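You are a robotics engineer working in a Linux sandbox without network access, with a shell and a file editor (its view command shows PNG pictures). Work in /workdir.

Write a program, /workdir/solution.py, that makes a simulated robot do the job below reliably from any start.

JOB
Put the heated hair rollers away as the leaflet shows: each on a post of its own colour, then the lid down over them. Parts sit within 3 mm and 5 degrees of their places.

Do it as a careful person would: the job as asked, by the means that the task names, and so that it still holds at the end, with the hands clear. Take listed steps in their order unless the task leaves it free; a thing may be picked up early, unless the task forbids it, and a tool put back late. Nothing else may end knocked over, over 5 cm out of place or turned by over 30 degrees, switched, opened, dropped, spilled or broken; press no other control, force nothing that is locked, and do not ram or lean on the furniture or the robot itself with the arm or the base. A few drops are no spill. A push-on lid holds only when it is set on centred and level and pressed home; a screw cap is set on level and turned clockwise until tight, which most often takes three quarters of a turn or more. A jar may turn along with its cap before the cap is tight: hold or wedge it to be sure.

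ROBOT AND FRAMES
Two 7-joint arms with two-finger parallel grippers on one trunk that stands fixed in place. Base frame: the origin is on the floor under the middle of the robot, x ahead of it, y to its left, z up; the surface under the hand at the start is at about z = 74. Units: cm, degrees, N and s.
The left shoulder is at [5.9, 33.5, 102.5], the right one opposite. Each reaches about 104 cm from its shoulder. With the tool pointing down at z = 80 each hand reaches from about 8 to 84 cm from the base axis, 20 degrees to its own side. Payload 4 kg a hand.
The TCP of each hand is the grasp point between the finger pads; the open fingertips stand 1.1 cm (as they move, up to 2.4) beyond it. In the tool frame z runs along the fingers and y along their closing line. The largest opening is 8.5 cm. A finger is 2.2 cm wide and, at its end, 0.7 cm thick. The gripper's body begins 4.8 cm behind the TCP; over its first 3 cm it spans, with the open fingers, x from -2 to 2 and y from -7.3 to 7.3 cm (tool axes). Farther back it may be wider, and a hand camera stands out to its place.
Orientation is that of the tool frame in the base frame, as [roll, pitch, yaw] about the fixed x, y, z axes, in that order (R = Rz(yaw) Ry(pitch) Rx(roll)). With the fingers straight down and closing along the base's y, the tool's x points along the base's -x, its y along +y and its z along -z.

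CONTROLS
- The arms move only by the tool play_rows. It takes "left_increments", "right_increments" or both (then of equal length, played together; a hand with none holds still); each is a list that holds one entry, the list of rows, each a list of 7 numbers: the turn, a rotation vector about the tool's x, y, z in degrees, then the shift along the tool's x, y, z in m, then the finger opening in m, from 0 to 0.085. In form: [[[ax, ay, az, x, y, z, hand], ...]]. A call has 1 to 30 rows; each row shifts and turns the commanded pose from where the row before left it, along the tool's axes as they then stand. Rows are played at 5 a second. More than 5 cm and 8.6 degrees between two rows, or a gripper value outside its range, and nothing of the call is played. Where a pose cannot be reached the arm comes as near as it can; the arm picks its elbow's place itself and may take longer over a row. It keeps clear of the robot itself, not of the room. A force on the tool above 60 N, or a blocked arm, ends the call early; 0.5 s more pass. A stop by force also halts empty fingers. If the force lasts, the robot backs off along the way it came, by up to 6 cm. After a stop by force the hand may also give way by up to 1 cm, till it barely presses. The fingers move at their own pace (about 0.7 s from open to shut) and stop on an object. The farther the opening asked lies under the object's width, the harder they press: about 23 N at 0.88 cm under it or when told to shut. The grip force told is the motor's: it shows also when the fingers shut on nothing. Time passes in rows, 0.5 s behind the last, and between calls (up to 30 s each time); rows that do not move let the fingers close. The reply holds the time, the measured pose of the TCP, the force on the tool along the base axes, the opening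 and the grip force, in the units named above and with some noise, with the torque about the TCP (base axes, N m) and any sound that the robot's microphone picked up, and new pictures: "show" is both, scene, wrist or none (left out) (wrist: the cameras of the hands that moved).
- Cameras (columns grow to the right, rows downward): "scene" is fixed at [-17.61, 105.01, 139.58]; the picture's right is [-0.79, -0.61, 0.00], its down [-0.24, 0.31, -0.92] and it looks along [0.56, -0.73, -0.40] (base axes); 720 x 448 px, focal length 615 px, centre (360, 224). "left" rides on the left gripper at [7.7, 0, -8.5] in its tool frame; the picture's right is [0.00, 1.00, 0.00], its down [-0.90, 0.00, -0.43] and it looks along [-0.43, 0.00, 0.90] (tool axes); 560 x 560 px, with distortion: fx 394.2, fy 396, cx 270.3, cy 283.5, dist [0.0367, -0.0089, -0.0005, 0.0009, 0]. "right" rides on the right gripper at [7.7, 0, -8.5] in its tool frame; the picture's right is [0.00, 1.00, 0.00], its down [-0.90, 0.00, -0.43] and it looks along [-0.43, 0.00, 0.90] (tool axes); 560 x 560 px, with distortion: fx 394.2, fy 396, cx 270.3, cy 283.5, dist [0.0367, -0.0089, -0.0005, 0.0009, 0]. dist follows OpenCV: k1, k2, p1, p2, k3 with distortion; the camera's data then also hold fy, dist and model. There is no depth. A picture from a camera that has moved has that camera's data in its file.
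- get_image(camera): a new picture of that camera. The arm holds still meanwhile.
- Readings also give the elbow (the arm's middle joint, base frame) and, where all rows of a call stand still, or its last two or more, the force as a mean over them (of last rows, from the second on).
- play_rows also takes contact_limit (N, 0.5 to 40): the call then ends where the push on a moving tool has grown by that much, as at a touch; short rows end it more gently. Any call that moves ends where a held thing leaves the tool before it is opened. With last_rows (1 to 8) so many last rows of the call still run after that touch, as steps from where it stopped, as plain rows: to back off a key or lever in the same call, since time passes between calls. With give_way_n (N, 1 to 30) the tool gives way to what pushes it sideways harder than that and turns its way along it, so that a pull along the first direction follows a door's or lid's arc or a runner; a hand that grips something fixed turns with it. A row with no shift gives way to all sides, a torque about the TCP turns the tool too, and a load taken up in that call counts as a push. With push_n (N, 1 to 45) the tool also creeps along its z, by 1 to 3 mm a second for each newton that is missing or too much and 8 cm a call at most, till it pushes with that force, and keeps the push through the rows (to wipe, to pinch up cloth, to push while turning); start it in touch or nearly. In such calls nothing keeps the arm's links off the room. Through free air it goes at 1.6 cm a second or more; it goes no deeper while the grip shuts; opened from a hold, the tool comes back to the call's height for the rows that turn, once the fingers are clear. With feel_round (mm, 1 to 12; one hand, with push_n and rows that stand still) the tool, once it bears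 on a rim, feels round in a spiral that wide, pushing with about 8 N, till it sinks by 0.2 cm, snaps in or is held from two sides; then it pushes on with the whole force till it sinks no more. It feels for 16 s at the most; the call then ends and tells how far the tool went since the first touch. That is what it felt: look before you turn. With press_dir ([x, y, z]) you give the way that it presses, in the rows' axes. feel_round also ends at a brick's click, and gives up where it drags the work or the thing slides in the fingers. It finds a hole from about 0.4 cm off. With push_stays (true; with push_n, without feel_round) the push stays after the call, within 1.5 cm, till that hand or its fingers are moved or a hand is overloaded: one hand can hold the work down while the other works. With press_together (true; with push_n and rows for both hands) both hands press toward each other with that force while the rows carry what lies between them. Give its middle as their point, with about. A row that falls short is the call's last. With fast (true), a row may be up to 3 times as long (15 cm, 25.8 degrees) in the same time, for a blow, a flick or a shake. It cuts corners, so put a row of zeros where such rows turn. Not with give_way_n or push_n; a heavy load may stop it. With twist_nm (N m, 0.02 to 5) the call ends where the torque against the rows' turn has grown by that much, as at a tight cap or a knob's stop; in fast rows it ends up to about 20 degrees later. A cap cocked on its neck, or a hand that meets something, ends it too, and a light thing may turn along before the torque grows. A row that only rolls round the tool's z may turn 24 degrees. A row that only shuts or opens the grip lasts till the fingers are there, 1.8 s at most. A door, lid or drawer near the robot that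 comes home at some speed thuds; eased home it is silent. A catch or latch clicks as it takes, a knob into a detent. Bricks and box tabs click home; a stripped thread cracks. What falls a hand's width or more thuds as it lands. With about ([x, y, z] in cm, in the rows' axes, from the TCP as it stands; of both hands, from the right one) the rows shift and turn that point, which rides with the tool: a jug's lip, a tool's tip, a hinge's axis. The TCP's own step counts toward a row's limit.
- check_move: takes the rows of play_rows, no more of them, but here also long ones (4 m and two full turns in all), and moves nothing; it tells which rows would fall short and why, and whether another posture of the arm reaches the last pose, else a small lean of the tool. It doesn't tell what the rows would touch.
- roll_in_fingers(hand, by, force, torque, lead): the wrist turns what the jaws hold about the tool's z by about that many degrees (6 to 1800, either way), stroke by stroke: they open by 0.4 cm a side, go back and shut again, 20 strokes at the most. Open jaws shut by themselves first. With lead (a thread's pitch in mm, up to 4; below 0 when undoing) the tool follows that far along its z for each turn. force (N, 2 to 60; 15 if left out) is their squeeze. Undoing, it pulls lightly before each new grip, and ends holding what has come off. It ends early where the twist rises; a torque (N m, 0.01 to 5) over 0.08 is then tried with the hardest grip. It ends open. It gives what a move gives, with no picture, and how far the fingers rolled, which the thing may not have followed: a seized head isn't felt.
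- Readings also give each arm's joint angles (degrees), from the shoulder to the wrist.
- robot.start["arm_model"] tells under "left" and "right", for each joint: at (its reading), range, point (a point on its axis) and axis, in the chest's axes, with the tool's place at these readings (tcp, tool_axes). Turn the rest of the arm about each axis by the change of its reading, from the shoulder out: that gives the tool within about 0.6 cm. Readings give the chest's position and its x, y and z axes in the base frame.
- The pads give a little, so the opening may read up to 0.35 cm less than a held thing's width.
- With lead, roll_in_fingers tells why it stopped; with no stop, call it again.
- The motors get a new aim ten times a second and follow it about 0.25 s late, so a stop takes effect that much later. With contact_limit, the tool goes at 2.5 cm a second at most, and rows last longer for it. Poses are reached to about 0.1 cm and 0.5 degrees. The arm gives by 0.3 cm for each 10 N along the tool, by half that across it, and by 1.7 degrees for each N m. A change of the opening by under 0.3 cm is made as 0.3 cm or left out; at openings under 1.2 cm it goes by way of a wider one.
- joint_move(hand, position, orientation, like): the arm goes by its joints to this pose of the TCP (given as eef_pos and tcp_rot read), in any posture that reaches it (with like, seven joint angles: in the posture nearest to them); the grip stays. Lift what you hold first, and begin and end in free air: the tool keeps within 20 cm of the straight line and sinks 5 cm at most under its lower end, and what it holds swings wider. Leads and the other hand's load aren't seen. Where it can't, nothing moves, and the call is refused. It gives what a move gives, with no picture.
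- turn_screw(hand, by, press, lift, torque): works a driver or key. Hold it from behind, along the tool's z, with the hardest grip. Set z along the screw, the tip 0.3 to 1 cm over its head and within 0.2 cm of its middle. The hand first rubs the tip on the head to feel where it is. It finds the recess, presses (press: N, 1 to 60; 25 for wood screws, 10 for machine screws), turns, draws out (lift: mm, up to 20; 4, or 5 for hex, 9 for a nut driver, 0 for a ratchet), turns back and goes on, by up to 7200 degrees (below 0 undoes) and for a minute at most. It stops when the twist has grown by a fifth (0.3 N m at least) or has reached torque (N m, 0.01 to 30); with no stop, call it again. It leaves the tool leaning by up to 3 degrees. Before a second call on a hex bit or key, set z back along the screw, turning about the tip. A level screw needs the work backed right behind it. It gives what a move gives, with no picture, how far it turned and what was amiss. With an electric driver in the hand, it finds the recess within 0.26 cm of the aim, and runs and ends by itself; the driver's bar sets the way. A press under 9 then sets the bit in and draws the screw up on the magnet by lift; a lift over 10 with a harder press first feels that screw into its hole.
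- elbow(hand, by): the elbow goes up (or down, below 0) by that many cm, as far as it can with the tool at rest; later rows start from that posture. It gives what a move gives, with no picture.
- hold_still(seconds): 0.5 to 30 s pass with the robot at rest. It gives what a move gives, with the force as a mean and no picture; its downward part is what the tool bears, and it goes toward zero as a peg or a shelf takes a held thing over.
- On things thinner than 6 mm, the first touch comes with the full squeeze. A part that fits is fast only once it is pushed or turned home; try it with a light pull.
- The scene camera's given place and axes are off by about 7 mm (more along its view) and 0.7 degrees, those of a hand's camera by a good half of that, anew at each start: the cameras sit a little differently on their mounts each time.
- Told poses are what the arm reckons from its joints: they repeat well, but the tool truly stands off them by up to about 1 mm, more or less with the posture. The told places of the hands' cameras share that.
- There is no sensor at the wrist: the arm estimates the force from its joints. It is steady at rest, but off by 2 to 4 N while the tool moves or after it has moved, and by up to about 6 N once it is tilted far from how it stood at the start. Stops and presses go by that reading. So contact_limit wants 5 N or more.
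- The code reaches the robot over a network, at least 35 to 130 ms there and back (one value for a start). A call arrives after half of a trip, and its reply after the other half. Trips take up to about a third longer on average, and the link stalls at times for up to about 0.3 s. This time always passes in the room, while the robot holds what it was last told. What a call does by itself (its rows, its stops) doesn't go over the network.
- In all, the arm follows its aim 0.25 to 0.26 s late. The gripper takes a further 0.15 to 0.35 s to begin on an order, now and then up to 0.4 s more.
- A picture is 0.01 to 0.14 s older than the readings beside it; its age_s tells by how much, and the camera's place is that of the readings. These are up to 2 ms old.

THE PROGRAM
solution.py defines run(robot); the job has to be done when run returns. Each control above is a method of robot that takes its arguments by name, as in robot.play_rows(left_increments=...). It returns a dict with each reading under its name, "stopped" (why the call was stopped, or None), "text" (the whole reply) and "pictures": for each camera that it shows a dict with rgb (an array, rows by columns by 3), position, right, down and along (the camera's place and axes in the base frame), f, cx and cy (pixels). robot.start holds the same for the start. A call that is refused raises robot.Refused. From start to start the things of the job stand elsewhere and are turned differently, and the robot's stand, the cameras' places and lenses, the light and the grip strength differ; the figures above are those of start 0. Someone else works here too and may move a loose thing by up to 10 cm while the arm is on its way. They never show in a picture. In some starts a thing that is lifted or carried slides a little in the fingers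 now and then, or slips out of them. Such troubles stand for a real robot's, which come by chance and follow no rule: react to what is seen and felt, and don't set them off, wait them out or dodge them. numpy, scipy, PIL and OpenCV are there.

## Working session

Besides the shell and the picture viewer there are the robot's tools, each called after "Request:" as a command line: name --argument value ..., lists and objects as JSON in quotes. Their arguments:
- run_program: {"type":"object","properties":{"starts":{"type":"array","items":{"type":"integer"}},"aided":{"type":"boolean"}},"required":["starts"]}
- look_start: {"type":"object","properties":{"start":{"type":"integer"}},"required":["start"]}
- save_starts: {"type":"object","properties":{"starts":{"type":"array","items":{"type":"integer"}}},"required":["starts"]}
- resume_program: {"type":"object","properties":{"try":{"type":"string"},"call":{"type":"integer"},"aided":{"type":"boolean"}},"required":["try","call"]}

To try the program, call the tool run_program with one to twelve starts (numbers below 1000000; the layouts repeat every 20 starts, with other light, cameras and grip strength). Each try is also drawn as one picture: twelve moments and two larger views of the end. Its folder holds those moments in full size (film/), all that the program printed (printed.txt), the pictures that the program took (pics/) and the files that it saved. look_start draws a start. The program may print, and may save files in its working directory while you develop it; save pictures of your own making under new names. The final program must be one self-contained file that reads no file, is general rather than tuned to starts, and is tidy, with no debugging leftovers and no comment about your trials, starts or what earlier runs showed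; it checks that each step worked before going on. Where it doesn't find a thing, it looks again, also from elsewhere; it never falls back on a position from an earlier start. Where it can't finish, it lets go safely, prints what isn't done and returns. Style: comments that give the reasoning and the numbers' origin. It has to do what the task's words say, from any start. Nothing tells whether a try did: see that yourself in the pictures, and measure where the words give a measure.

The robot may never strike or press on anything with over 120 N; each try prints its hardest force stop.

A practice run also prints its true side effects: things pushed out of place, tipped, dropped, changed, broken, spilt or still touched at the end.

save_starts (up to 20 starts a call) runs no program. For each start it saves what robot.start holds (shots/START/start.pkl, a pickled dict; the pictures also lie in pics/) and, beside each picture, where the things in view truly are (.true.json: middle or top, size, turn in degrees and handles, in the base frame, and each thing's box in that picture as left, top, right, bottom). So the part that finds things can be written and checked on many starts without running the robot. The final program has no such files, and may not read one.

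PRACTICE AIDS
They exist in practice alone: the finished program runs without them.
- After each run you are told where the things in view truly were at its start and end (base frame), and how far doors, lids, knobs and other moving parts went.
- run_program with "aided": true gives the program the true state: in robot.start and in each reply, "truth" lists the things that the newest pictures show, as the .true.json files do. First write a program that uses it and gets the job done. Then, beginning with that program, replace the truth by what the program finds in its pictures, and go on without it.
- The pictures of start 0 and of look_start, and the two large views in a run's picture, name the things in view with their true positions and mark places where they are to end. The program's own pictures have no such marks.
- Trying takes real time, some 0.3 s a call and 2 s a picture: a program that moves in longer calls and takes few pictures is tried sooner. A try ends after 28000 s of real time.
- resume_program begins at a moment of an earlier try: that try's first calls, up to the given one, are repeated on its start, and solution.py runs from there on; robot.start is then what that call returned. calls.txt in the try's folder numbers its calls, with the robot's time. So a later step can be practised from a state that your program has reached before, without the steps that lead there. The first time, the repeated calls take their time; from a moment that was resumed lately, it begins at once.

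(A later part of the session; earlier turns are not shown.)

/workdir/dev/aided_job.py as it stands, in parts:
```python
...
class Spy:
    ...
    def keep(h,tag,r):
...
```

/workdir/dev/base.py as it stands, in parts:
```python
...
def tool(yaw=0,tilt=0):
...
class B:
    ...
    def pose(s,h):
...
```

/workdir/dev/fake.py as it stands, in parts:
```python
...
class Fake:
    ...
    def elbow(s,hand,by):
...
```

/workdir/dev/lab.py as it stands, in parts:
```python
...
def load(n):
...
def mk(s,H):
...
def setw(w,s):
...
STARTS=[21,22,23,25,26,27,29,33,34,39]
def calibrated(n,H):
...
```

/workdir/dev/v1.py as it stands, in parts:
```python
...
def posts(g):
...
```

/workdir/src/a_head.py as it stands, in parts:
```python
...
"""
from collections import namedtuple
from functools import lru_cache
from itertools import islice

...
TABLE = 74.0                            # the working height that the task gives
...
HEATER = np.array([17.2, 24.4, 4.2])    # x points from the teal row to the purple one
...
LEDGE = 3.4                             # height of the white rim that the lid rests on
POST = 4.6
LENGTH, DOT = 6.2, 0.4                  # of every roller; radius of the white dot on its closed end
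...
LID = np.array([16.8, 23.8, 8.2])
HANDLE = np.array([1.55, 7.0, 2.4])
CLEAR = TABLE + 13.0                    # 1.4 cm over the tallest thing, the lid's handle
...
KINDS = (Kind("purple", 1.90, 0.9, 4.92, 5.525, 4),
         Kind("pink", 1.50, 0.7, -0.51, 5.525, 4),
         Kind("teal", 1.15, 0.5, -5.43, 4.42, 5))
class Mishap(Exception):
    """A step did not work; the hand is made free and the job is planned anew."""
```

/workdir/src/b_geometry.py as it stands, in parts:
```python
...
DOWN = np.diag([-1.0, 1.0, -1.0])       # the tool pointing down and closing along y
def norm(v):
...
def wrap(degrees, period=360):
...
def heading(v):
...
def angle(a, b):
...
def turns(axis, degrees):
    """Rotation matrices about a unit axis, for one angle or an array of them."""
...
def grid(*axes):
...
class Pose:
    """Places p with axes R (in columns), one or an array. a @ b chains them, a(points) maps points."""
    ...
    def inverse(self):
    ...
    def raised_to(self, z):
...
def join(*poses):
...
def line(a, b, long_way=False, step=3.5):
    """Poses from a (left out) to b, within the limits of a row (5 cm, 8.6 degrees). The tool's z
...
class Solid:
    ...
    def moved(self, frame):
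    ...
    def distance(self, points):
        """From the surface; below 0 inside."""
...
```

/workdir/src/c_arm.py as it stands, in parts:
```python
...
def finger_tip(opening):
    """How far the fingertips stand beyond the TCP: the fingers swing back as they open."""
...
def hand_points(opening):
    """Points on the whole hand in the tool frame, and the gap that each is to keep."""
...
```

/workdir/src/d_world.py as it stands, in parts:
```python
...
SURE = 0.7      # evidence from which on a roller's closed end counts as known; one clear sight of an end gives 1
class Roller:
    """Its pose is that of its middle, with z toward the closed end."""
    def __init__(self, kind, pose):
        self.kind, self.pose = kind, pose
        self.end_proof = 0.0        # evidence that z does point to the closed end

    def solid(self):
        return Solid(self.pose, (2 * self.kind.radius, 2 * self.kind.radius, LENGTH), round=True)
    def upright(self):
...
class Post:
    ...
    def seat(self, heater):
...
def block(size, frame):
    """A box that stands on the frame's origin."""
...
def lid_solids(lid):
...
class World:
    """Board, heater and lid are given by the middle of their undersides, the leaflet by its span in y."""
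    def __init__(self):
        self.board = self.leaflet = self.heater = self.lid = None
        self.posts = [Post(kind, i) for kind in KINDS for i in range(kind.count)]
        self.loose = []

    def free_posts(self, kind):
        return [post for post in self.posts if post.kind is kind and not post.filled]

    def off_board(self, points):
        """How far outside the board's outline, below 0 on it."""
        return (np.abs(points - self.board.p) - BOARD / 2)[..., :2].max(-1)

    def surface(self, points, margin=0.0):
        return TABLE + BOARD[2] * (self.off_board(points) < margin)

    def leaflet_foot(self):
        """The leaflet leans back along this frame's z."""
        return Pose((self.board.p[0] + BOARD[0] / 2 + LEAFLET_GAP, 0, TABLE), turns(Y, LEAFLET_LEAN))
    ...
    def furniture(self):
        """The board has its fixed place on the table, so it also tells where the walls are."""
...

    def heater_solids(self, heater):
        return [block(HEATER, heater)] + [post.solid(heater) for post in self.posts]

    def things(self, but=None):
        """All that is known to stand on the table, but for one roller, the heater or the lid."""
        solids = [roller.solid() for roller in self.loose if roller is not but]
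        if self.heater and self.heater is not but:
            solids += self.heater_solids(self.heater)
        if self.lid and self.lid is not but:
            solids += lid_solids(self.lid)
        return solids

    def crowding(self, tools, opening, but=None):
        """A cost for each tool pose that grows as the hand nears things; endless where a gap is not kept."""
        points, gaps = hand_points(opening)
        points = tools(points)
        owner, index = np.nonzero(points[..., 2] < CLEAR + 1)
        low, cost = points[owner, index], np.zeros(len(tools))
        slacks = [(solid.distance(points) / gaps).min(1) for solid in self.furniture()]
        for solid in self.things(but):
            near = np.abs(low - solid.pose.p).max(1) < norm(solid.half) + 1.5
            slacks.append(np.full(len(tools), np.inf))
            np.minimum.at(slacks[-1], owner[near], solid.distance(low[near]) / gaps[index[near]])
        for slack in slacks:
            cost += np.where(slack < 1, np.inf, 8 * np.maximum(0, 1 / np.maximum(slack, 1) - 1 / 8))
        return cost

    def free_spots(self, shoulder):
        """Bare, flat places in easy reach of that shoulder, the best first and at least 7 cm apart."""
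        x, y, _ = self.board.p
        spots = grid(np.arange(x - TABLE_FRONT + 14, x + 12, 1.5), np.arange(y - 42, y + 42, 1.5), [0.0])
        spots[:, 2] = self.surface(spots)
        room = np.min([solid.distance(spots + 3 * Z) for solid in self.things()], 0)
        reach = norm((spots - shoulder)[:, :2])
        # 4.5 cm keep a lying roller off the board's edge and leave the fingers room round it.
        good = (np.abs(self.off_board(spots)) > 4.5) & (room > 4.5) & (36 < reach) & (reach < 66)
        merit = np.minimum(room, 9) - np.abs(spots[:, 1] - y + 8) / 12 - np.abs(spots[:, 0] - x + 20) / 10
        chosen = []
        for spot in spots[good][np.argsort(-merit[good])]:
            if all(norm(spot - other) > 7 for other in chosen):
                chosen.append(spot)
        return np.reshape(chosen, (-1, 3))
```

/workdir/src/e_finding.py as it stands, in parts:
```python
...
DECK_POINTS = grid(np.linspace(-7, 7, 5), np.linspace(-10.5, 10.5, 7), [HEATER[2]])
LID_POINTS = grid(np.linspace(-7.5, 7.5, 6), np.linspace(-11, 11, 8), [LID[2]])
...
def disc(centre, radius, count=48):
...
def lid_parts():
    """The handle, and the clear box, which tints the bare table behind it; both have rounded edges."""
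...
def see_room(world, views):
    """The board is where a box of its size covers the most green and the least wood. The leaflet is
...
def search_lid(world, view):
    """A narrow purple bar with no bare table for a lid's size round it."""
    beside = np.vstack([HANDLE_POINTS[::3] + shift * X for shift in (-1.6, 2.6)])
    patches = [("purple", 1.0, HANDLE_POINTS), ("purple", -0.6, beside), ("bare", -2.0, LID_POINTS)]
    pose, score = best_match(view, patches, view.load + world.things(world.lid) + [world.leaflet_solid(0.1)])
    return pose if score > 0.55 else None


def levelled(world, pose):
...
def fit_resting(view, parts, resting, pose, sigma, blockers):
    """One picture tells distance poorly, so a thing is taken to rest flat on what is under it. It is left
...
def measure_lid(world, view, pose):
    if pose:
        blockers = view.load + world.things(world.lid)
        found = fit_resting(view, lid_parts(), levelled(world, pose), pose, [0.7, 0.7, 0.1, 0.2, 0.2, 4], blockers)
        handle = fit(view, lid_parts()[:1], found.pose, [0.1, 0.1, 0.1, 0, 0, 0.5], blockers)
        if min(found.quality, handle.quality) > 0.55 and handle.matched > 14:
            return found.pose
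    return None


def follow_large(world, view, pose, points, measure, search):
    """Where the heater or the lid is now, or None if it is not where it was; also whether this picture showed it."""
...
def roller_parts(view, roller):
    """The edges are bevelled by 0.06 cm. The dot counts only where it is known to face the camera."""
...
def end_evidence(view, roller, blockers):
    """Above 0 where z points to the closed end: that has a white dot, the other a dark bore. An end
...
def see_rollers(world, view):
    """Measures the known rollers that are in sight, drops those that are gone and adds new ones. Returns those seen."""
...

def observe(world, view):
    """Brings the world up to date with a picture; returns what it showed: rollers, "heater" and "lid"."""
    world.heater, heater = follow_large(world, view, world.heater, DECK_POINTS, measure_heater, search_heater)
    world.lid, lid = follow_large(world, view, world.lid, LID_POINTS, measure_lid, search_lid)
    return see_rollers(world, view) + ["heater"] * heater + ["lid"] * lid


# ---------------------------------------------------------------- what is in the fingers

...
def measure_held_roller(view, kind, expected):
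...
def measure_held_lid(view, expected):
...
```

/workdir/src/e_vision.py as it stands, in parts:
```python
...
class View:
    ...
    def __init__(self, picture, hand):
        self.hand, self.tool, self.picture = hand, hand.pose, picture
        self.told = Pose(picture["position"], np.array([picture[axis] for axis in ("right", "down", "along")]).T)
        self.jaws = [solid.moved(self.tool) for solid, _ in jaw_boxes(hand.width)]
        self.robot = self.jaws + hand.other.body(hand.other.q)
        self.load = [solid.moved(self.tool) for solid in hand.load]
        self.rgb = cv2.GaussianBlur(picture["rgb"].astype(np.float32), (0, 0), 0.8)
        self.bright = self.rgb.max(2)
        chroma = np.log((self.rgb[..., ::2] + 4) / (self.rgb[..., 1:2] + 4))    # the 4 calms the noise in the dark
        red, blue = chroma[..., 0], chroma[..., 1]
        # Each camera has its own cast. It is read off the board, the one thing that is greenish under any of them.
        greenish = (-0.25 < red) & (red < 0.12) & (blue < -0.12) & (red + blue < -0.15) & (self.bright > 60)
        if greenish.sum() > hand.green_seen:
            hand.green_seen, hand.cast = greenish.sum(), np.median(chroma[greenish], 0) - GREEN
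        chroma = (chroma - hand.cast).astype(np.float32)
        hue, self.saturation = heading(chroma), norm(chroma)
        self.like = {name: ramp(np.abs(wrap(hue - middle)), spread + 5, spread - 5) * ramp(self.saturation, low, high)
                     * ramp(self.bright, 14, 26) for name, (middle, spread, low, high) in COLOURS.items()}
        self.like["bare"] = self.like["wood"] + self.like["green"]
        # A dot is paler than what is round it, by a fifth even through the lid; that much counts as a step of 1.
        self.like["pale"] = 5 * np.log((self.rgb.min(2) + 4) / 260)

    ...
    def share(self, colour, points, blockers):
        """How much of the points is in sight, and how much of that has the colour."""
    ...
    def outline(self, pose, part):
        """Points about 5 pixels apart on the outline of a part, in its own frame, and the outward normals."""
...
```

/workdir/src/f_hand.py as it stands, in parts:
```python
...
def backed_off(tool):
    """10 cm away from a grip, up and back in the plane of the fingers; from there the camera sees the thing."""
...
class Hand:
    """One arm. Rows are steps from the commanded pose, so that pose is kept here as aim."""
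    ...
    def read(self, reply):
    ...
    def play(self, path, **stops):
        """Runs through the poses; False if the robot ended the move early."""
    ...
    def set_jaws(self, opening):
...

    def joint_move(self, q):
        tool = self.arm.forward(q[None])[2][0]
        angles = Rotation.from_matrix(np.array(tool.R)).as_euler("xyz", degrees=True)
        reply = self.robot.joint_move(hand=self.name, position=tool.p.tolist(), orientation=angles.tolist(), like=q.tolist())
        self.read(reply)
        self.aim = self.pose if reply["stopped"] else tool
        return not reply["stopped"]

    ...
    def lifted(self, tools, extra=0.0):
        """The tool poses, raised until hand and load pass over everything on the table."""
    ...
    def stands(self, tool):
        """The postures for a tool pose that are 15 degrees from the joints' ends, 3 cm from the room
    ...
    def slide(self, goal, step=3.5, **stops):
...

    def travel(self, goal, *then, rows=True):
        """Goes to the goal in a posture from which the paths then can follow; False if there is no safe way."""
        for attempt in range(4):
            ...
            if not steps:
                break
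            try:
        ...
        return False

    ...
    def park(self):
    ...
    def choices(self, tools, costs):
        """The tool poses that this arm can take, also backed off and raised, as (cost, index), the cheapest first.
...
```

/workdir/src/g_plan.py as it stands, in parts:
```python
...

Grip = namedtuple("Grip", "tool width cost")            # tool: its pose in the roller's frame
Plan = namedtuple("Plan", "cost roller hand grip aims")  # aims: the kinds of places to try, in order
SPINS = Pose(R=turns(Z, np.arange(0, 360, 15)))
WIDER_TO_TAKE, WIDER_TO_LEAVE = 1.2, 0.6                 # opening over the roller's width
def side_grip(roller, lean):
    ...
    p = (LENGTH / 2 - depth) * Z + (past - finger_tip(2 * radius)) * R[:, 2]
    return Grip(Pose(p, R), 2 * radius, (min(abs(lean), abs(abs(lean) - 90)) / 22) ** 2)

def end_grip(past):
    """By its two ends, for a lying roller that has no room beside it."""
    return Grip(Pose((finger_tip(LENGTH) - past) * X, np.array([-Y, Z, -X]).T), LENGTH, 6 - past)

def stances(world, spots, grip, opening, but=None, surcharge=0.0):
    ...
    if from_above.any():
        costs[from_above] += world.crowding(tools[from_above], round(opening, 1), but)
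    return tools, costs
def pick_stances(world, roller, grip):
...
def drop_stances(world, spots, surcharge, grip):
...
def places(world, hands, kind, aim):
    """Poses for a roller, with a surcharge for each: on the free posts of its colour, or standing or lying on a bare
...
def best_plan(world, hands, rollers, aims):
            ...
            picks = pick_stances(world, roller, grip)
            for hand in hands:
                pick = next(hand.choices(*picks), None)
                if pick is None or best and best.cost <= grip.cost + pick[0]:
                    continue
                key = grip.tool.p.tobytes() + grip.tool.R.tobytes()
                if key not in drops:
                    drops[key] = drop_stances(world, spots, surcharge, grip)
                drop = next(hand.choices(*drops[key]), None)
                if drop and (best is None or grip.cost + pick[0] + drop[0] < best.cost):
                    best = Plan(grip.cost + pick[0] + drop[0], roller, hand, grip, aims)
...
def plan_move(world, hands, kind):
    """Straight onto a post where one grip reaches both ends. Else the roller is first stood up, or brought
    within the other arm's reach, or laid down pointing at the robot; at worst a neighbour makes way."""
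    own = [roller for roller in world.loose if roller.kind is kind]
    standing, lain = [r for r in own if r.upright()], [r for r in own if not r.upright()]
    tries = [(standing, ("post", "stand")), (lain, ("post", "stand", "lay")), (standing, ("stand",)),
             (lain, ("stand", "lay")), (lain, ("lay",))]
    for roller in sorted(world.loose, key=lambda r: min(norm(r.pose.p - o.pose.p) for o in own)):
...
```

```bash
cd /workdir; python - <<'E'
import re
def sub(f,a,b,n=1):
    s=open(f).read();assert s.count(a)>=1,(f,a);open(f,'w').write(s.replace(a,b) if n==0 else s.replace(a,b,n))
f='src/d_world.py'
sub(f,'''        self.end_proof = 0.0        # evidence that z does point to the closed end
''','''        self.end_proof = 0.0        # evidence that z does point to the closed end
        self.inspections = 0
''')
sub(f,'''        self.loose = []

''','''        self.loose = []
        self.lid_in_hand = False
        self.setbacks = set()       # (a roller or a whole kind, hand, grip) that did not work

    def pose_of(self, thing):
        """Of a loose roller or of "lid"; None if it is lost from sight."""
        return self.lid if thing == "lid" else thing.pose if thing in self.loose else None

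    def missing(self):
        """How many things are not accounted for."""
        rollers = (len(self.free_posts(kind)) - sum(roller.kind is kind for roller in self.loose) for kind in KINDS)
        return sum(max(0, count) for count in rollers) + (not self.heater) + (not self.lid)

''')
sub(f,'''but for one roller, the heater or the lid."""''','''but for one roller, one post or "lid"."""''')
sub(f,'''        if self.heater and self.heater is not but:
            solids += self.heater_solids(self.heater)
        if self.lid and self.lid is not but:
''','''        if self.heater:
            solids += [block(HEATER, self.heater)] + [post.solid(self.heater) for post in self.posts if post is not but]
        if self.lid and but != "lid":
''')
sub(f,'''    def heater_solids(self, heater):
        return [block(HEATER, heater)] + [post.solid(heater) for post in self.posts]

''','')
s=open(f).read();i=s.index('    def crowding');j=s.index('    def free_spots')
s=s[:i]+'''    def slack(self, tools, opening, but=None):
        """For each solid and tool pose, the hand's distance as a multiple of the gap that it is to keep."""
        points, gaps = hand_points(round(opening, 1))
        points = tools(points)
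        owner, index = np.nonzero(points[..., 2] < CLEAR + 1)
        low, slacks = points[owner, index], [(solid.distance(points) / gaps).min(1) for solid in self.furniture()]
        for solid in self.things(but):
            near = np.abs(low - solid.pose.p).max(1) < norm(solid.half) + 1.5
            slacks.append(np.full(len(tools), np.inf))
            np.minimum.at(slacks[-1], owner[near], solid.distance(low[near]) / gaps[index[near]])
        return np.array(slacks)

    def crowding(self, tools, opening, but=None):
        """A cost for each tool pose that grows as the hand nears things; endless where a gap is not kept."""
        slack = self.slack(tools, opening, but)
        return np.where(slack < 1, np.inf, 8 / np.clip(slack, 1, 8) - 1).sum(0)

'''+s[j:]
open(f,'w').write(s)

f='src/e_finding.py'
sub(f,'world.things(world.lid)','world.things("lid")',0)
sub(f,'''        found = fit_resting(view, lid_parts(), levelled(world, pose), pose, [0.7, 0.7, 0.1, 0.2, 0.2, 4], blockers)
''','''        closed = bool(world.heater) and norm((pose.p - world.heater.p)[:2]) < 3
        resting = levelled(world, pose) + closed * LEDGE * Z
        found = fit_resting(view, lid_parts(), resting, pose, [0.7, 0.7, 0.1, 0.2, 0.2, 4], blockers)
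''')
s=open(f).read();i=s.index('def observe');j=s.index('# ---------------------------------------------------------------- what is in')
s=s[:i]+'''def sits(world, view, post):
    """Whether the picture shows a roller right down on this post, dot up. A bare post seen from above, with its
    ring and shiny tip, fits a roller's outline to 0.6 at most; glare may take the colour off a roller's top."""
    roller = Roller(post.kind, post.seat(world.heater))
    blockers = view.load + [solid.moved(Pose(-0.3 * Z)) for solid in world.things(post) if solid.distance(roller.pose.p) > 0]
    in_sight, coloured = view.share(post.kind.name, roller.pose(disc(LENGTH / 2 * Z, 0.7 * post.kind.radius, 12)), blockers)
    if in_sight < 1 or not post.filled and coloured < 0.6:
        return False
    found = fit(view, roller_parts(view, roller), roller.pose, [0.1, 0.1, 0.1, 1, 1, 0], blockers)
    return (found.quality > 0.66 and norm(found.pose.p - roller.pose.p) < 0.3
            and end_evidence(view, Roller(post.kind, found.pose), blockers) > 0.4)


def observe(world, view):
    """Brings the world up to date with a picture. Returns what it showed: "heater", "lid", loose rollers and filled posts."""
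    world.heater, heater = follow_large(world, view, world.heater, DECK_POINTS, measure_heater, search_heater)
    seen = ["heater"] * heater
    if not world.lid_in_hand:       # seen through the lid, colours are too dull for more
        for post in world.posts:
            if heater and sits(world, view, post):
                post.filled = True
                world.loose = [roller for roller in world.loose if norm(roller.pose.p - post.seat(world.heater).p) > 1]
                seen.append(post)
        world.lid, lid = follow_large(world, view, world.lid, LID_POINTS, measure_lid, search_lid)
        seen += ["lid"] * lid + see_rollers(world, view)
    return seen


'''+s[j:]
open(f,'w').write(s)

f='src/g_plan.py'
sub(f,'''Grip = namedtuple("Grip", "tool width cost")            # tool: its pose in the roller's frame''','''Grip = namedtuple("Grip", "name tool width cost")        # tool: its pose in the frame of the thing''')
sub(f,'return Grip(Pose(p, R), 2','return Grip(f"side {lean}", Pose(p, R), 2')
sub(f,'return Grip(Pose((finger','return Grip(f"ends {past}", Pose((finger')
sub(f,'round(opening, 1), but)','opening, but)')
sub(f,'''            for hand in hands:
                pick = next(hand.choices(*picks), None)
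''','''            for hand in hands:
                if world.setbacks & {(roller, hand, grip.name), (roller.kind, hand, grip.name)}:
                    continue
                pick = next(hand.choices(*picks), None)
''')
sub(f,'''                key = grip.tool.p.tobytes() + grip.tool.R.tobytes()
                if key not in drops:
                    drops[key] = drop_stances(world, spots, surcharge, grip)
                drop = next(hand.choices(*drops[key]), None)
''','''                if grip.name not in drops:
                    drops[grip.name] = drop_stances(world, spots, surcharge, grip)
                drop = next(hand.choices(*drops[grip.name]), None)
''')
f='src/f_hand.py'
sub(f,'''    def travel(self''','''    def steer(self, goal, **how):
        """Slides there, making up for the bit by which the tool stands off its aim."""
        return self.slide(goal @ self.pose.inverse() @ self.aim, **how)

    def travel(self''')
E
cat > dev/g14.py <<'E'
exec(open('dev/lab.py').read())
_fit=fit;Q=[]
def fit(*a):
    r=_fit(*a);Q.append(r);return r
for n in STARTS:
    S,w,H=load(n);calibrated(n,H);[mk(x,H) for x in S[:4]]
    for i,s in enumerate(S):
        if s['tag']=='lid after' and n!=33:
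            setw(w,s);v=mk(s,H);t=[t for t in s['truth'] if 'lid' in t['name']][0];Q.clear();h0=w.heater
            w.lid=w.heater@Pose(LEDGE*Z);seen=observe(w,v)
            print(n,[x if isinstance(x,str) else type(x).__name__[0] for x in seen],w.heater.p-h0.p,w.lid(5.3*Z)-t['centre'],(w.heater.inverse()@w.lid).p,(h0.inverse()(np.array(t['centre']))),[(int(f.matched),round(f.quality,2)) for f in Q[:1]+Q[-3:]],len(w.loose))
E
export OMP_NUM_THREADS=1; python dev/g14.py
```

```text
21 ['heater', 'P', 'lid'] [ 0.    0.02 -0.01] [ 0.01 -0.01 -0.03] [-0.02  0.06  3.39] [-0.01  0.09  8.7 ] [(107, np.float64(0.78)), (12, np.float64(0.27)), (195, np.float64(0.93)), (58, np.float64(1.0))] 0
22 ['heater', 'P', 'lid'] [ 0.02  0.06 -0.05] [ 0.05  0.06 -0.1 ] [ 0.   -0.08  3.35] [-0.02 -0.1   8.7 ] [(109, np.float64(0.83)), (12, np.float64(0.27)), (192, np.float64(0.91)), (57, np.float64(1.0))] 0
23 ['heater', 'P', 'lid'] [ 0.01 -0.03  0.  ] [ 0.02 -0.01 -0.02] [-0.03  0.11  3.38] [-0.01  0.09  8.7 ] [(108, np.float64(0.76)), (12, np.float64(0.26)), (196, np.float64(0.92)), (56, np.float64(0.97))] 1
25 ['heater', 'P', 'P', 'lid'] [-0.   -0.    0.07] [-0.03 -0.01 -0.02] [-0.05  0.01  3.31] [-0.02  0.    8.7 ] [(108, np.float64(0.82)), (12, np.float64(0.29)), (239, np.float64(0.9)), (54, np.float64(1.0))] 0
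26 ['heater', 'P', 'P', 'lid'] [ 0.07 -0.05  0.09] [ 0.05  0.03 -0.02] [-0.03  0.08  3.29] [-0.02  0.    8.7 ] [(105, np.float64(0.79)), (12, np.float64(0.27)), (188, np.float64(0.9)), (61, np.float64(1.0))] 0
27 ['heater', 'P', 'P', 'lid'] [ 0.07 -0.02 -0.  ] [ 0.05 -0.   -0.06] [-0.03 -0.09  3.34] [-0.02 -0.1   8.7 ] [(104, np.float64(0.79)), (12, np.float64(0.27)), (187, np.float64(0.89)), (57, np.float64(1.0))] 0
29 ['heater', 'P', 'lid'] [ 0.01 -0.09  0.1 ] [-0.02 -0.06 -0.04] [-0.08 -0.01  3.25] [-0.12  0.    8.7 ] [(115, np.float64(0.85)), (12, np.float64(0.26)), (196, np.float64(0.91)), (54, np.float64(0.95))] 0
34 ['heater', 'P', 'lid'] [-0.04  0.03  0.05] [-0.03  0.02 -0.  ] [-0.1  -0.1   3.35] [-0.08 -0.09  8.7 ] [(109, np.float64(0.83)), (12, np.float64(0.27)), (196, np.float64(0.94)), (57, np.float64(0.98))] 0
39 ['heater', 'P', 'lid'] [ 0.01 -0.05  0.14] [ 0.01 -0.02  0.02] [-0.02 -0.07  3.28] [-0.02 -0.1   8.7 ] [(108, np.float64(0.82)), (12, np.float64(0.28)), (188, np.float64(0.93)), (58, np.float64(1.0))] 0
```

```bash
cd /workdir; cat > src/h_job.py <<'E'


# ---------------------------------------------------------------- the job

TOUCH = 8.0     # the force reading is off by up to 6 N, so a touch has to be more than that
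HALF_TURNS = Pose(R=turns(Z, [0, 180]))
# Across the handle, the fingertips 0.4 cm over the lid's top.
LID_GRIP = Grip("handle", Pose((LID[2] + 0.4 + finger_tip(HANDLE[0])) * Z, turns(Z, 90) @ DOWN), HANDLE[0], 0.0)


def differ(a, b, shift, degrees):
    return norm(a.p - b.p) > shift or angle(a.R.T, b.R.T).max() > degrees


class Load:
    """What a hand has gripped: a roller of that kind or, with no kind, the lid. pose is in the tool frame."""

    def __init__(self, hand, kind, grip):
        self.hand, self.kind, self.grip = hand, kind, grip
        self.note(grip.tool.inverse())

    def note(self, pose):
        self.pose = pose
        self.hand.load = [Roller(self.kind, pose).solid()] if self.kind else lid_solids(pose)

    def measure(self, view):
        """Where the picture gives no clear outline, the last known pose stands; the way down is felt anyway."""
        gripped = self.grip.tool.inverse()
        if abs(gripped.y[1]) > 0.9:     # one held by its ends is only laid down again
            self.note((measure_held_roller(view, self.kind, gripped) if self.kind else measure_held_lid(view, gripped)) or self.pose)
        view.load = self.hand.opaque_load()

    def check(self):
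        if not self.hand.holds(self.grip.width):
            raise Mishap(f"the {self.kind.name + ' roller' if self.kind else 'lid'} has left the fingers")


class Job:
    def __init__(self, robot):
        self.robot, self.world = robot, World()
        self.hands = [Hand(robot, name, self.world) for name in ("left", "right")]
        self.hands[0].other, self.hands[1].other = self.hands[::-1]
        self.views = []             # the pictures taken before the cameras are calibrated
        self.calibrated = False
        self.lost = 0               # how many things the last search has left unfound
        self.busy = self.hands[0]   # the hand that moved last; searches begin under it

    # ---- looking

    def picture(self, hand):
        """The pause lets the arm settle, as a picture is up to 0.14 s older than its readings."""
        hand.read(self.robot.hold_still(seconds=0.5))
        view = View(self.robot.get_image(camera=hand.name)["pictures"][hand.name], hand)
        if not self.calibrated:
            self.views.append(view)
        return view

    def nearest_first(self, point):
        return sorted(self.hands, key=lambda hand: norm(hand.arm.shoulder - point))

    def look_at(self, point, distance, yaw, leans=(0, 20, 38), ways=None, hands=None):
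        """Aims a tool at the point and returns what its camera shows. The tool leans toward the given headings, else
        away from the shoulder, which spares reach. At a yaw of 100 toward its own side the last joint is mid-range."""
        for hand in hands or self.nearest_first(point):
            for turn, lean, way in product((0, 40, -40), leans, ways or [heading(point - hand.arm.shoulder)]):
                R = turns(turns(Z, way) @ Y, -lean) @ turns(Z, hand.side * yaw + turn) @ DOWN
                tool = hand.lifted(Pose(point - distance * R[:, 2], R))
                if len(hand.stands(tool)):
                    hand.other.park()
                    if hand.travel(tool):
                        return observe(self.world, self.picture(hand))
        return []

    def search(self, found):
        """Looks over the table until found() holds, then once more from the other side. From 32 cm a picture
        covers about 54 by 34 cm, so these places overlap."""
        x, y, _ = self.world.board.p
        start = np.append(self.busy.pose.p[:2], TABLE)
        points = sorted(grid([x - 22, x + 6], y + np.arange(-46, 51, 24), [TABLE]), key=lambda point: norm(point - start))
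        for yaw, point in product((100, -80), [start] + points):
            if found():
                break
            self.look_at(point, 32, yaw)

    def heater(self):
        self.search(lambda: self.world.heater)
        if not self.world.heater:
            raise Mishap("the heater is not to be seen")
        return self.world.heater

    def find_room(self):
        """The first moves are only upward and about the tool's axis, as nothing is known yet."""
        self.views = [View(self.robot.start["pictures"][hand.name], hand) for hand in self.hands]
        for hand in self.hands:
            hand.read(self.robot.elbow(hand=hand.name, by=10))
        for turn in (0, 45, 45):
            for hand in self.hands:
                hand.slide(Pose(hand.aim.p, turns(Z, hand.side * turn) @ hand.aim.R).raised_to(TABLE + 42))
                self.picture(hand)
            if see_room(self.world, self.views):
                for view in self.views:
                    observe(self.world, view)
                return
        raise Mishap("the board is not to be seen")

    def calibrate_cameras(self):
        """Each hand looks at the heater from four sides; then all the pictures so far are read anew."""
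        world, first = self.world, 0
        for _ in range(3):
            for hand, (distance, yaw, lean) in product(self.hands, ((24, 10, 20), (28, 100, 0), (20, 170, 28), (18, 260, 0))):
                self.look_at(self.heater()(HEATER[2] * Z), distance, yaw, (lean, lean + 15, 45), hands=[hand])
            self.heater()
            error, used = calibrate(world, self.views[first:])
            if error < 0.4 and all(sum(view.hand is hand for view in used) >= 3 for hand in self.hands):
                break
            first = len(self.views)     # these pictures disagree, as when the heater is moved between them
        self.calibrated, world.loose, world.lid = True, [], None
        see_room(world, self.views)
        for view in self.views:
            observe(world, view)

    def inspect(self, roller):
        """A standing roller is looked at from above, a lying one end-on: first the end that faces the arm."""
        point, other_side = roller.pose.p, 180 * (roller.inspections % 2)
        roller.inspections += 1
        if roller.upright():
            self.look_at(point, 20, 100 + other_side)
        else:
            outward = heading(point - self.nearest_first(point)[0].arm.shoulder)
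            way = outward + wrap(heading(roller.pose.z) - outward, 180) + other_side
            self.look_at(point, 20, 100 + 90 * (roller.inspections > 2), (45, 32), (way, way + 30, way - 30))

    def take_stock(self):
        """Looks until everything is accounted for and every roller's closed end is known."""
        world = self.world
        for _ in range(25):
            self.lost = min(self.lost, world.missing())
            unsure = [roller for roller in world.loose if roller.end_proof < SURE and roller.inspections < 4]
            if world.missing() > self.lost:
                self.search(lambda: world.missing() <= self.lost)
                self.lost = world.missing()
            elif unsure:
                self.inspect(unsure[0])
            else:
                break
        self.heater()

    def confirm(self, posts, seen=()):
        """Looks until a roller has shown on each of these posts. Where none does, the post counts as free again."""
        posts = [post for post in posts if post not in seen]
        for yaw in (100, 190, 280, 10):
            if posts:
                seen = self.look_at(self.heater()(posts[0].place * [0.5, 0.5, 2]), 20, yaw)
                posts = [post for post in posts if post not in seen]
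        for post in posts:
            post.filled = False
        return not posts

    # ---- gripping and setting down, for rollers and lid alike

    def approach(self, hand, tools, costs, before, after):
        """Travels to before(tool) for the best tool pose that has a way there and on to after(tool); returns its index."""
        hand.other.park()
        self.busy = hand
        for _, i in islice(hand.choices(tools, costs), 6):
            if hand.travel(before(tools[i]), line(before(tools[i]), tools[i]), line(tools[i], after(tools[i]))):
                return i
        raise Mishap(f"the {hand.name} arm finds no way")

    def take(self, hand, thing, grip, tools, costs):
        """Measures the thing from 10 cm and again from 5 cm, follows it if it is a little off, and grips it."""
        world, seen = self.world, False
        hand.set_jaws(grip.width + WIDER_TO_TAKE)
        tool = tools[self.approach(hand, tools, costs, backed_off, lambda tool: tool.raised_to(CLEAR + 7))]
        # From 5 cm on the fingers have no more room to swerve than the 0.6 cm by which each stands open.
        for share, shift in ((0.5, 1.5), (0.0, 0.5)):
            before = world.pose_of(thing)
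            seen |= thing in observe(world, self.picture(hand))
            now = world.pose_of(thing)
            if not now or differ(now, before, shift, 12) or not (share or seen):
                raise Mishap("what was to be gripped is not seen where it was")
            tool = now @ before.inverse() @ tool
            goal = tool + share * (backed_off(tool).p - tool.p)
            if world.slack(join(tool), hand.opening, thing).min() < 0:
                raise Mishap("something is in the fingers' way")
            if not hand.steer(goal, contact_limit=TOUCH) and norm(hand.pose.p - goal.p) > 0.4:
                raise Mishap("the fingers met something on their way down")
        hand.set_jaws(0.0)
        if not hand.holds(grip.width):
            raise Mishap("the fingers did not get hold")

    def lower(self, load, spot, gap, on_heater, still_free=lambda: True):
        """Measures the load, and the heater in the same picture, from above and again from gap over the spot;
        then goes down until it touches. Returns the spot as last measured and how far over it the load stopped."""
        world, hand = self.world, load.hand
        for _ in range(2):
            view, before = self.picture(hand), world.heater
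            load.check()
            load.measure(view)
            observe(world, view)
            if on_heater and (not world.heater or differ(world.heater, before, 1.0, 5)) or not still_free():
                raise Mishap("the place has changed")
            spot = world.heater @ before.inverse() @ spot if on_heater else spot
            hand.steer(spot @ load.pose.inverse() + gap * Z, contact_limit=TOUCH)
            load.check()
        hand.steer(spot @ load.pose.inverse() + -0.15 * Z, step=1.0, contact_limit=TOUCH)
        load.check()
        return spot, (hand.pose @ load.pose).p[2] - spot.p[2]

    def release(self, hand):
        hand.load, self.world.lid_in_hand = [], False
        hand.set_jaws(min(8.5, hand.width + WIDER_TO_LEAVE))
        hand.slide(backed_off(hand.aim))

    def recover(self):
        """Lets go safely: what is still held is lowered until it touches, and the fingers are drawn back."""
        for hand in self.hands:
            low = hand.aim(hand.outline())[:, 2].min()
            if hand.load and hand.width > 1:
                hand.slide(hand.aim + (TABLE - 0.2 - low) * Z, contact_limit=TOUCH)
            if hand.opening == 0 or low < CLEAR - 1:
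                self.release(hand)

    # ---- the steps

    def onto_post(self, load, post, spot):
        spot, short = self.lower(load, spot, POST + 0.6, True, lambda: not post.filled)
        if short > POST - 1.5:          # its rim stands on the post's tip
            load.hand.feel_down()
            load.check()
            short = (load.hand.pose @ load.pose).p[2] - spot.p[2]
        if short > POST - 1.5:
            raise Mishap("the roller does not go over its post")
        # Once it is 1.5 cm on, the post guides it, and it drops the rest if the fingers can go no deeper.
        self.release(load.hand)
        post.filled = True
        if self.confirm([post], observe(self.world, self.picture(load.hand))):
            self.world.setbacks.clear()
        else:
            self.world.loose.append(Roller(load.kind, spot + short * Z))

    def onto_table(self, load, spot):
        world = self.world
        _, short = self.lower(load, spot, 1.5, False, lambda: min(solid.distance(spot.p) for solid in world.things()) > LENGTH / 2)
        if short > 0.6:
            raise Mishap("the roller does not get down to the table")
        self.release(load.hand)
        world.loose.append(Roller(load.kind, spot))
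        world.loose[-1].end_proof = SURE + 0.1
        observe(world, self.picture(load.hand))

    def move_roller(self, plan):
        """Each kind of place in the plan gets three tries, as long as the roller stays in the fingers."""
        world, hand, roller, grip = self.world, plan.hand, plan.roller, plan.grip
        world.setbacks[roller, hand, grip.name] += 1
        self.take(hand, roller, grip, *pick_stances(world, roller, grip))
        world.loose.remove(roller)
        load = Load(hand, roller.kind, grip)
        for aim, _ in product(plan.aims, range(3)):
            try:
                self.heater()
                spots, surcharge = places(world, self.hands, roller.kind, aim)
                tools, costs = drop_stances(world, spots, surcharge, grip._replace(tool=load.pose.inverse()))
                i = self.approach(hand, tools, costs, hand.lifted, backed_off)
                if aim == "post":
                    return self.onto_post(load, world.free_posts(roller.kind)[i // len(SPINS)], tools[i] @ load.pose)
                return self.onto_table(load, tools[i] @ load.pose)
            except Mishap as trouble:
                if not hand.load:
                    raise
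                load.check()
                print(f"{trouble}; trying again")
                world.setbacks[roller.kind, hand, grip.name] += 1
        raise Mishap("no place is found for the roller")

    def close_lid(self):
        """True if the lid is then seen on the heater, within 3 mm and 2 degrees of its place."""
        world = self.world
        if not world.lid:
            raise Mishap("the lid is not to be seen")

        def effort(hand):
            ends = (hand.choices(pose @ HALF_TURNS @ LID_GRIP.tool, np.zeros(2)) for pose in (world.lid, world.heater + LEDGE * Z))
            return sum(next(end, [np.inf])[0] for end in ends) + 5 * world.setbacks["lid", hand]

        hand = min(self.hands, key=effort)
        world.setbacks["lid", hand] += 1
        self.take(hand, "lid", LID_GRIP, world.lid @ HALF_TURNS @ LID_GRIP.tool, np.zeros(2))
        world.lid, world.lid_in_hand, load = None, True, Load(hand, None, LID_GRIP)
        # The lid has about 0.15 cm of play round the deck. Where it lands on the deck's edge, it is tried that much aside.
        for aside in 0.2 * np.array([0 * X, 0 * X, X, -X, Y, -Y]):
            try:
                spots = self.heater() @ Pose(aside + LEDGE * Z) @ HALF_TURNS
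                i = self.approach(hand, spots @ load.pose.inverse(), np.zeros(2), hand.lifted, backed_off)
                spot, short = self.lower(load, spots[i], 2.0, True)
                if short < 0.35:
                    break
            except Mishap as trouble:
                load.check()
                print(f"{trouble}; trying again")
        else:
            raise Mishap("the lid does not go down")
        hand.slide(hand.aim + -0.5 * Z, step=0.15, contact_limit=15)    # the arm gives 0.3 cm for 10 N: a light press home
        self.release(hand)
        world.lid = spot
        seen = observe(world, self.picture(hand))
        for yaw in (100, 190, 280):
            if not ("lid" in seen and "heater" in seen):
                seen = self.look_at(spot(LID[2] * Z), 16, yaw)
        seats = self.heater() @ Pose(LEDGE * Z) @ HALF_TURNS
        return "lid" in seen and not all(differ(world.lid, seats[i], 0.3, 2) for i in (0, 1))

    def work(self):
        """Thirteen rollers take up to three moves each; the other rounds are for mishaps."""
        world, dead_ends = self.world, 0
        self.find_room()
        for _ in range(60):
            try:
                if not self.calibrated:
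                    self.calibrate_cameras()
                self.take_stock()
                kind = next((kind for kind in KINDS if world.free_posts(kind)), None)
                plan = kind and plan_move(world, self.hands, kind)
                if plan:
                    self.move_roller(plan)
                elif kind or not world.lid:
                    dead_ends += 1
                    if dead_ends == 3:
                        break
                    self.lost, world.loose = 0, []      # everything is looked for afresh
                    world.setbacks.clear()
                elif self.confirm(world.posts) and self.close_lid():
                    return True
            except (Mishap, self.robot.Refused) as trouble:
                print(f"{trouble}; planning anew")
                self.recover()
        return False


def run(robot):
    job, done = Job(robot), False
    try:
        done = job.work()
        job.recover()
        job.busy.park()
    except (Mishap, robot.Refused) as trouble:
        print(trouble)
        job.recover()
    if done:
        print("Done: all rollers are on their posts and the lid is down.")
    else:
        left = [f"{len(job.world.free_posts(kind))} {kind.name}" for kind in KINDS if job.world.free_posts(kind)]
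        print("Not done: " + (", ".join(left) + " roller(s) not on their posts; " if left else "") + "the lid is not seen down.")
E
python - <<'E'
def sub(f,a,b,n=1):
    s=open(f).read();assert s.count(a)>=1,(f,a);open(f,'w').write(s.replace(a,b) if n==0 else s.replace(a,b,n))
sub('src/a_head.py','from collections import namedtuple','from collections import Counter, namedtuple')
sub('src/a_head.py','import islice','import islice, product')
sub('src/d_world.py','self.setbacks = set()       # (a roller or a whole kind, hand, grip) that did not work','self.setbacks = Counter()   # tries of (a roller or a whole kind, hand, grip) since a roller was last seated')
sub('src/g_plan.py','if world.setbacks & {(roller, hand, grip.name), (roller.kind, hand, grip.name)}:','if max(world.setbacks[what, hand, grip.name] for what in (roller, roller.kind)) >= 2:')
sub('src/g_plan.py','''    own = [roller for roller in world.loose if roller.kind is kind]
''','''    own = [roller for roller in world.loose if roller.kind is kind]
    if not own:
        return None
''')
sub('src/e_vision.py','self.load = [solid.moved(self.tool) for solid in hand.load]','self.load = hand.opaque_load()')
sub('src/f_hand.py','''    def joint_move(self, q):''','''    def holds(self, width):
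        """The pads give by up to 0.35 cm."""
        return self.opening == 0 and abs(self.width - width) < 0.5

    def feel_down(self):
        """Feels round in a spiral of 5 mm until the load sinks, and presses it on lightly."""
        self.play(join(self.aim, self.aim), push_n=10, feel_round=5, press_dir=(-self.aim.R[2]).tolist())
        self.aim = self.pose

    def opaque_load(self):
        """What the load hides from the camera: a roller, or of the clear lid its handle."""
        return [solid.moved(self.pose) for solid in self.load[-1:]]

    def joint_move(self, q):''')
E
cat > dev/spy.py <<'E'


# ======== development wrapper
import pickle, time, traceback
np.set_printoptions(precision=2,suppress=True,linewidth=220)
LOG=open('log.txt','w');SH=[];ST=dict(truth=None,job=None,t=0)
def log(*a): print(*a,file=LOG,flush=True)
_print=print
def print(*a): _print(f"[{ST['t']:.0f}]",*a);log('PRINT',*a)
class Spy:
    def __init__(s,r): s.r=r;s.start=r.start;s.Refused=r.Refused;s.n=0
    def __getattr__(s,n):
        def f(**k):
            s.n+=1
            try: r=getattr(s.r,n)(**k)
            except s.r.Refused as e: log('  REFUSED',n,e,np.array(k.get('like',0)));raise
            ST['t']=r.get('time',ST['t'])
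            if n=='get_image': ST['truth']=r.get('truth')
            elif n!='hold_still':
                h=k.get('hand') or ('left' if 'left_increments' in k else 'right')
                extra=[l for l in r['text'].split('\n') if not l.startswith(('left_','right_','time','chest','truth')) and 'allow a turn' not in l]
                log(f"  c{s.n} {r['time']:6.1f} {n[:5]} {h[0]} n={len(k.get(h+'_increments',[[]])[0])} {k.get('contact_limit','')}",r[h+'_eef_pos'],r[h+'_tcp_rot'],'F',r[h+'_wrist_force'],'w',r[h+'_opening'],np.round(r[h+'_joint angles']).astype(int),extra or '')
            return r
        return f
def P2(p): return p and (np.array(p.p),np.array(p.R)) or None
_View=View
class View(_View):
    def __init__(s,picture,hand):
        super().__init__(picture,hand);w=hand.world;s.id=len(SH);s.truth=ST['truth']
        SH.append(dict(tag=sys._getframe(2).f_code.co_name,cam=hand.name,pic={k:(cv2.imencode('.png',v)[1] if k=='rgb' else v) for k,v in picture.items()},truth=s.truth,p=np.array(hand.pose.p),R=np.array(hand.pose.R),width=hand.width,
            filled=[p.filled for p in w.posts],oq=hand.other.q,q=hand.q,loose=[(o.kind.name,np.array(o.pose.p),np.array(o.pose.R),o.end_proof) for o in w.loose],heater=P2(w.heater),lid=P2(w.lid),board=w.board and np.array(w.board.p),leaflet=w.leaflet,
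            mount=P2(hand.mount),cast=hand.cast,lid_in_hand=w.lid_in_hand,load=[(P2(o.pose),o.half,o.round) for o in hand.load],t=ST['t']))
import sys
def terr(T,name,p):
    c=[t for t in T or [] if name in t['name']]
    if not c: return ''
    t=min(c,key=lambda t:norm(p-t['centre']));return f"err{p-t['centre']} tilt {t['tilt']}"
_observe=observe
def observe(w,v):
    old=list(w.loose);t0=time.process_time();seen=_observe(w,v)
    d=lambda o:f"{o.kind.name[:2]}{'' if o.upright() else 'L'}{o.pose.p.round(1)}e{o.end_proof:.1f}"
    log(f"view {v.id} {SH[v.id]['tag']} {v.hand.name} cpu {time.process_time()-t0:.1f}",[x for x in seen if isinstance(x,str)],'posts',[w.posts.index(x) for x in seen if isinstance(x,Post)],'rollers',sum(isinstance(x,Roller) for x in seen),'missing',w.missing(),
        'heater',w.heater and (w.heater.p,round(float(heading(w.heater.x)),1)),'NEW',[d(o) for o in w.loose if o not in old],'GONE',[d(o) for o in old if o not in w.loose])
    return seen
_calibrate=calibrate
def calibrate(w,views):
    r=_calibrate(w,views);log('calibrate',r[0],[v.id for v in r[1]],[(h.mount.p,Rotation.from_matrix(np.array(h.mount.R)).as_rotvec(degrees=True)) for h in ST['job'].hands],w.heater.p,w.board.p,w.leaflet);return r
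def wrapm(cls,name,before=None,after=None):
    f=getattr(cls,name)
    def g(s,*a,**k):
        if before: before(s,*a)
        r=f(s,*a,**k)
        if after: after(s,r,*a)
        return r
    setattr(cls,name,g)
wrapm(Job,'__init__',after=lambda s,r,*a:ST.update(job=s))
wrapm(Job,'move_roller',lambda s,p:log('==',p.roller.kind.name,p.roller.pose.p,'up' if p.roller.upright() else f'lying {heading(p.roller.pose.z):.0f}',f'proof {p.roller.end_proof:.1f}',p.hand.name,p.aims,p.grip.name,f'cost {p.cost:.1f}'))
wrapm(Job,'take',after=lambda s,r,h,thing,*a:log('taken',s.world.pose_of(thing).p,terr(ST['truth'],'lid' if thing=='lid' else thing.kind.name,s.world.pose_of(thing)(5.3*Z*(thing=='lid')))))
def meas(s,r,v):
    g=s.grip.tool.inverse();P=v.tool@s.pose;SH[v.id]['held']=(s.kind and s.kind.name,*P2(g))
    log('held: slid',P.p-(v.tool@g).p,f'swung {angle(s.pose.z,g.z):.1f}',terr(v.truth,s.kind.name if s.kind else 'lid',P(5.3*Z*(not s.kind))))
wrapm(Load,'measure',after=meas)
wrapm(Job,'lower',after=lambda s,r,*a:log(f'short {r[1]:.2f}'))
wrapm(Job,'inspect',lambda s,o:log('inspect',o.kind.name,o.pose.p,o.upright(),o.end_proof),lambda s,r,o:log('  ->',o.end_proof))
wrapm(Hand,'feel_down',lambda s:print('FEEL'))
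wrapm(Job,'close_lid',lambda s:log('== lid'),lambda s,r:log('lid result',r,s.world.lid and (s.world.heater.inverse()@s.world.lid).p))
_run=run
def run(robot):
    ST['truth']=robot.start.get('truth');t0=time.process_time()
    try: _run(Spy(robot))
    except Exception: print(traceback.format_exc())
    finally:
        print(f'cpu {time.process_time()-t0:.0f} views {len(SH)}');pickle.dump(SH,open('shots.pkl','wb'))
E
cat > build.sh <<'E'
#!/bin/bash
cd /workdir; cat src/a_head.py src/b_geometry.py src/c_arm.py src/d_world.py src/e_vision.py src/e_finding.py src/f_hand.py src/g_plan.py src/h_job.py "$@" > solution.py; python -m py_compile solution.py && wc solution.py
E
chmod +x build.sh; ./build.sh dev/spy.py; python -m pyflakes solution.py 2>&1 | head
```

```text
 1726 11170 90377 solution.py
python3.13: No module named pyflakes
```

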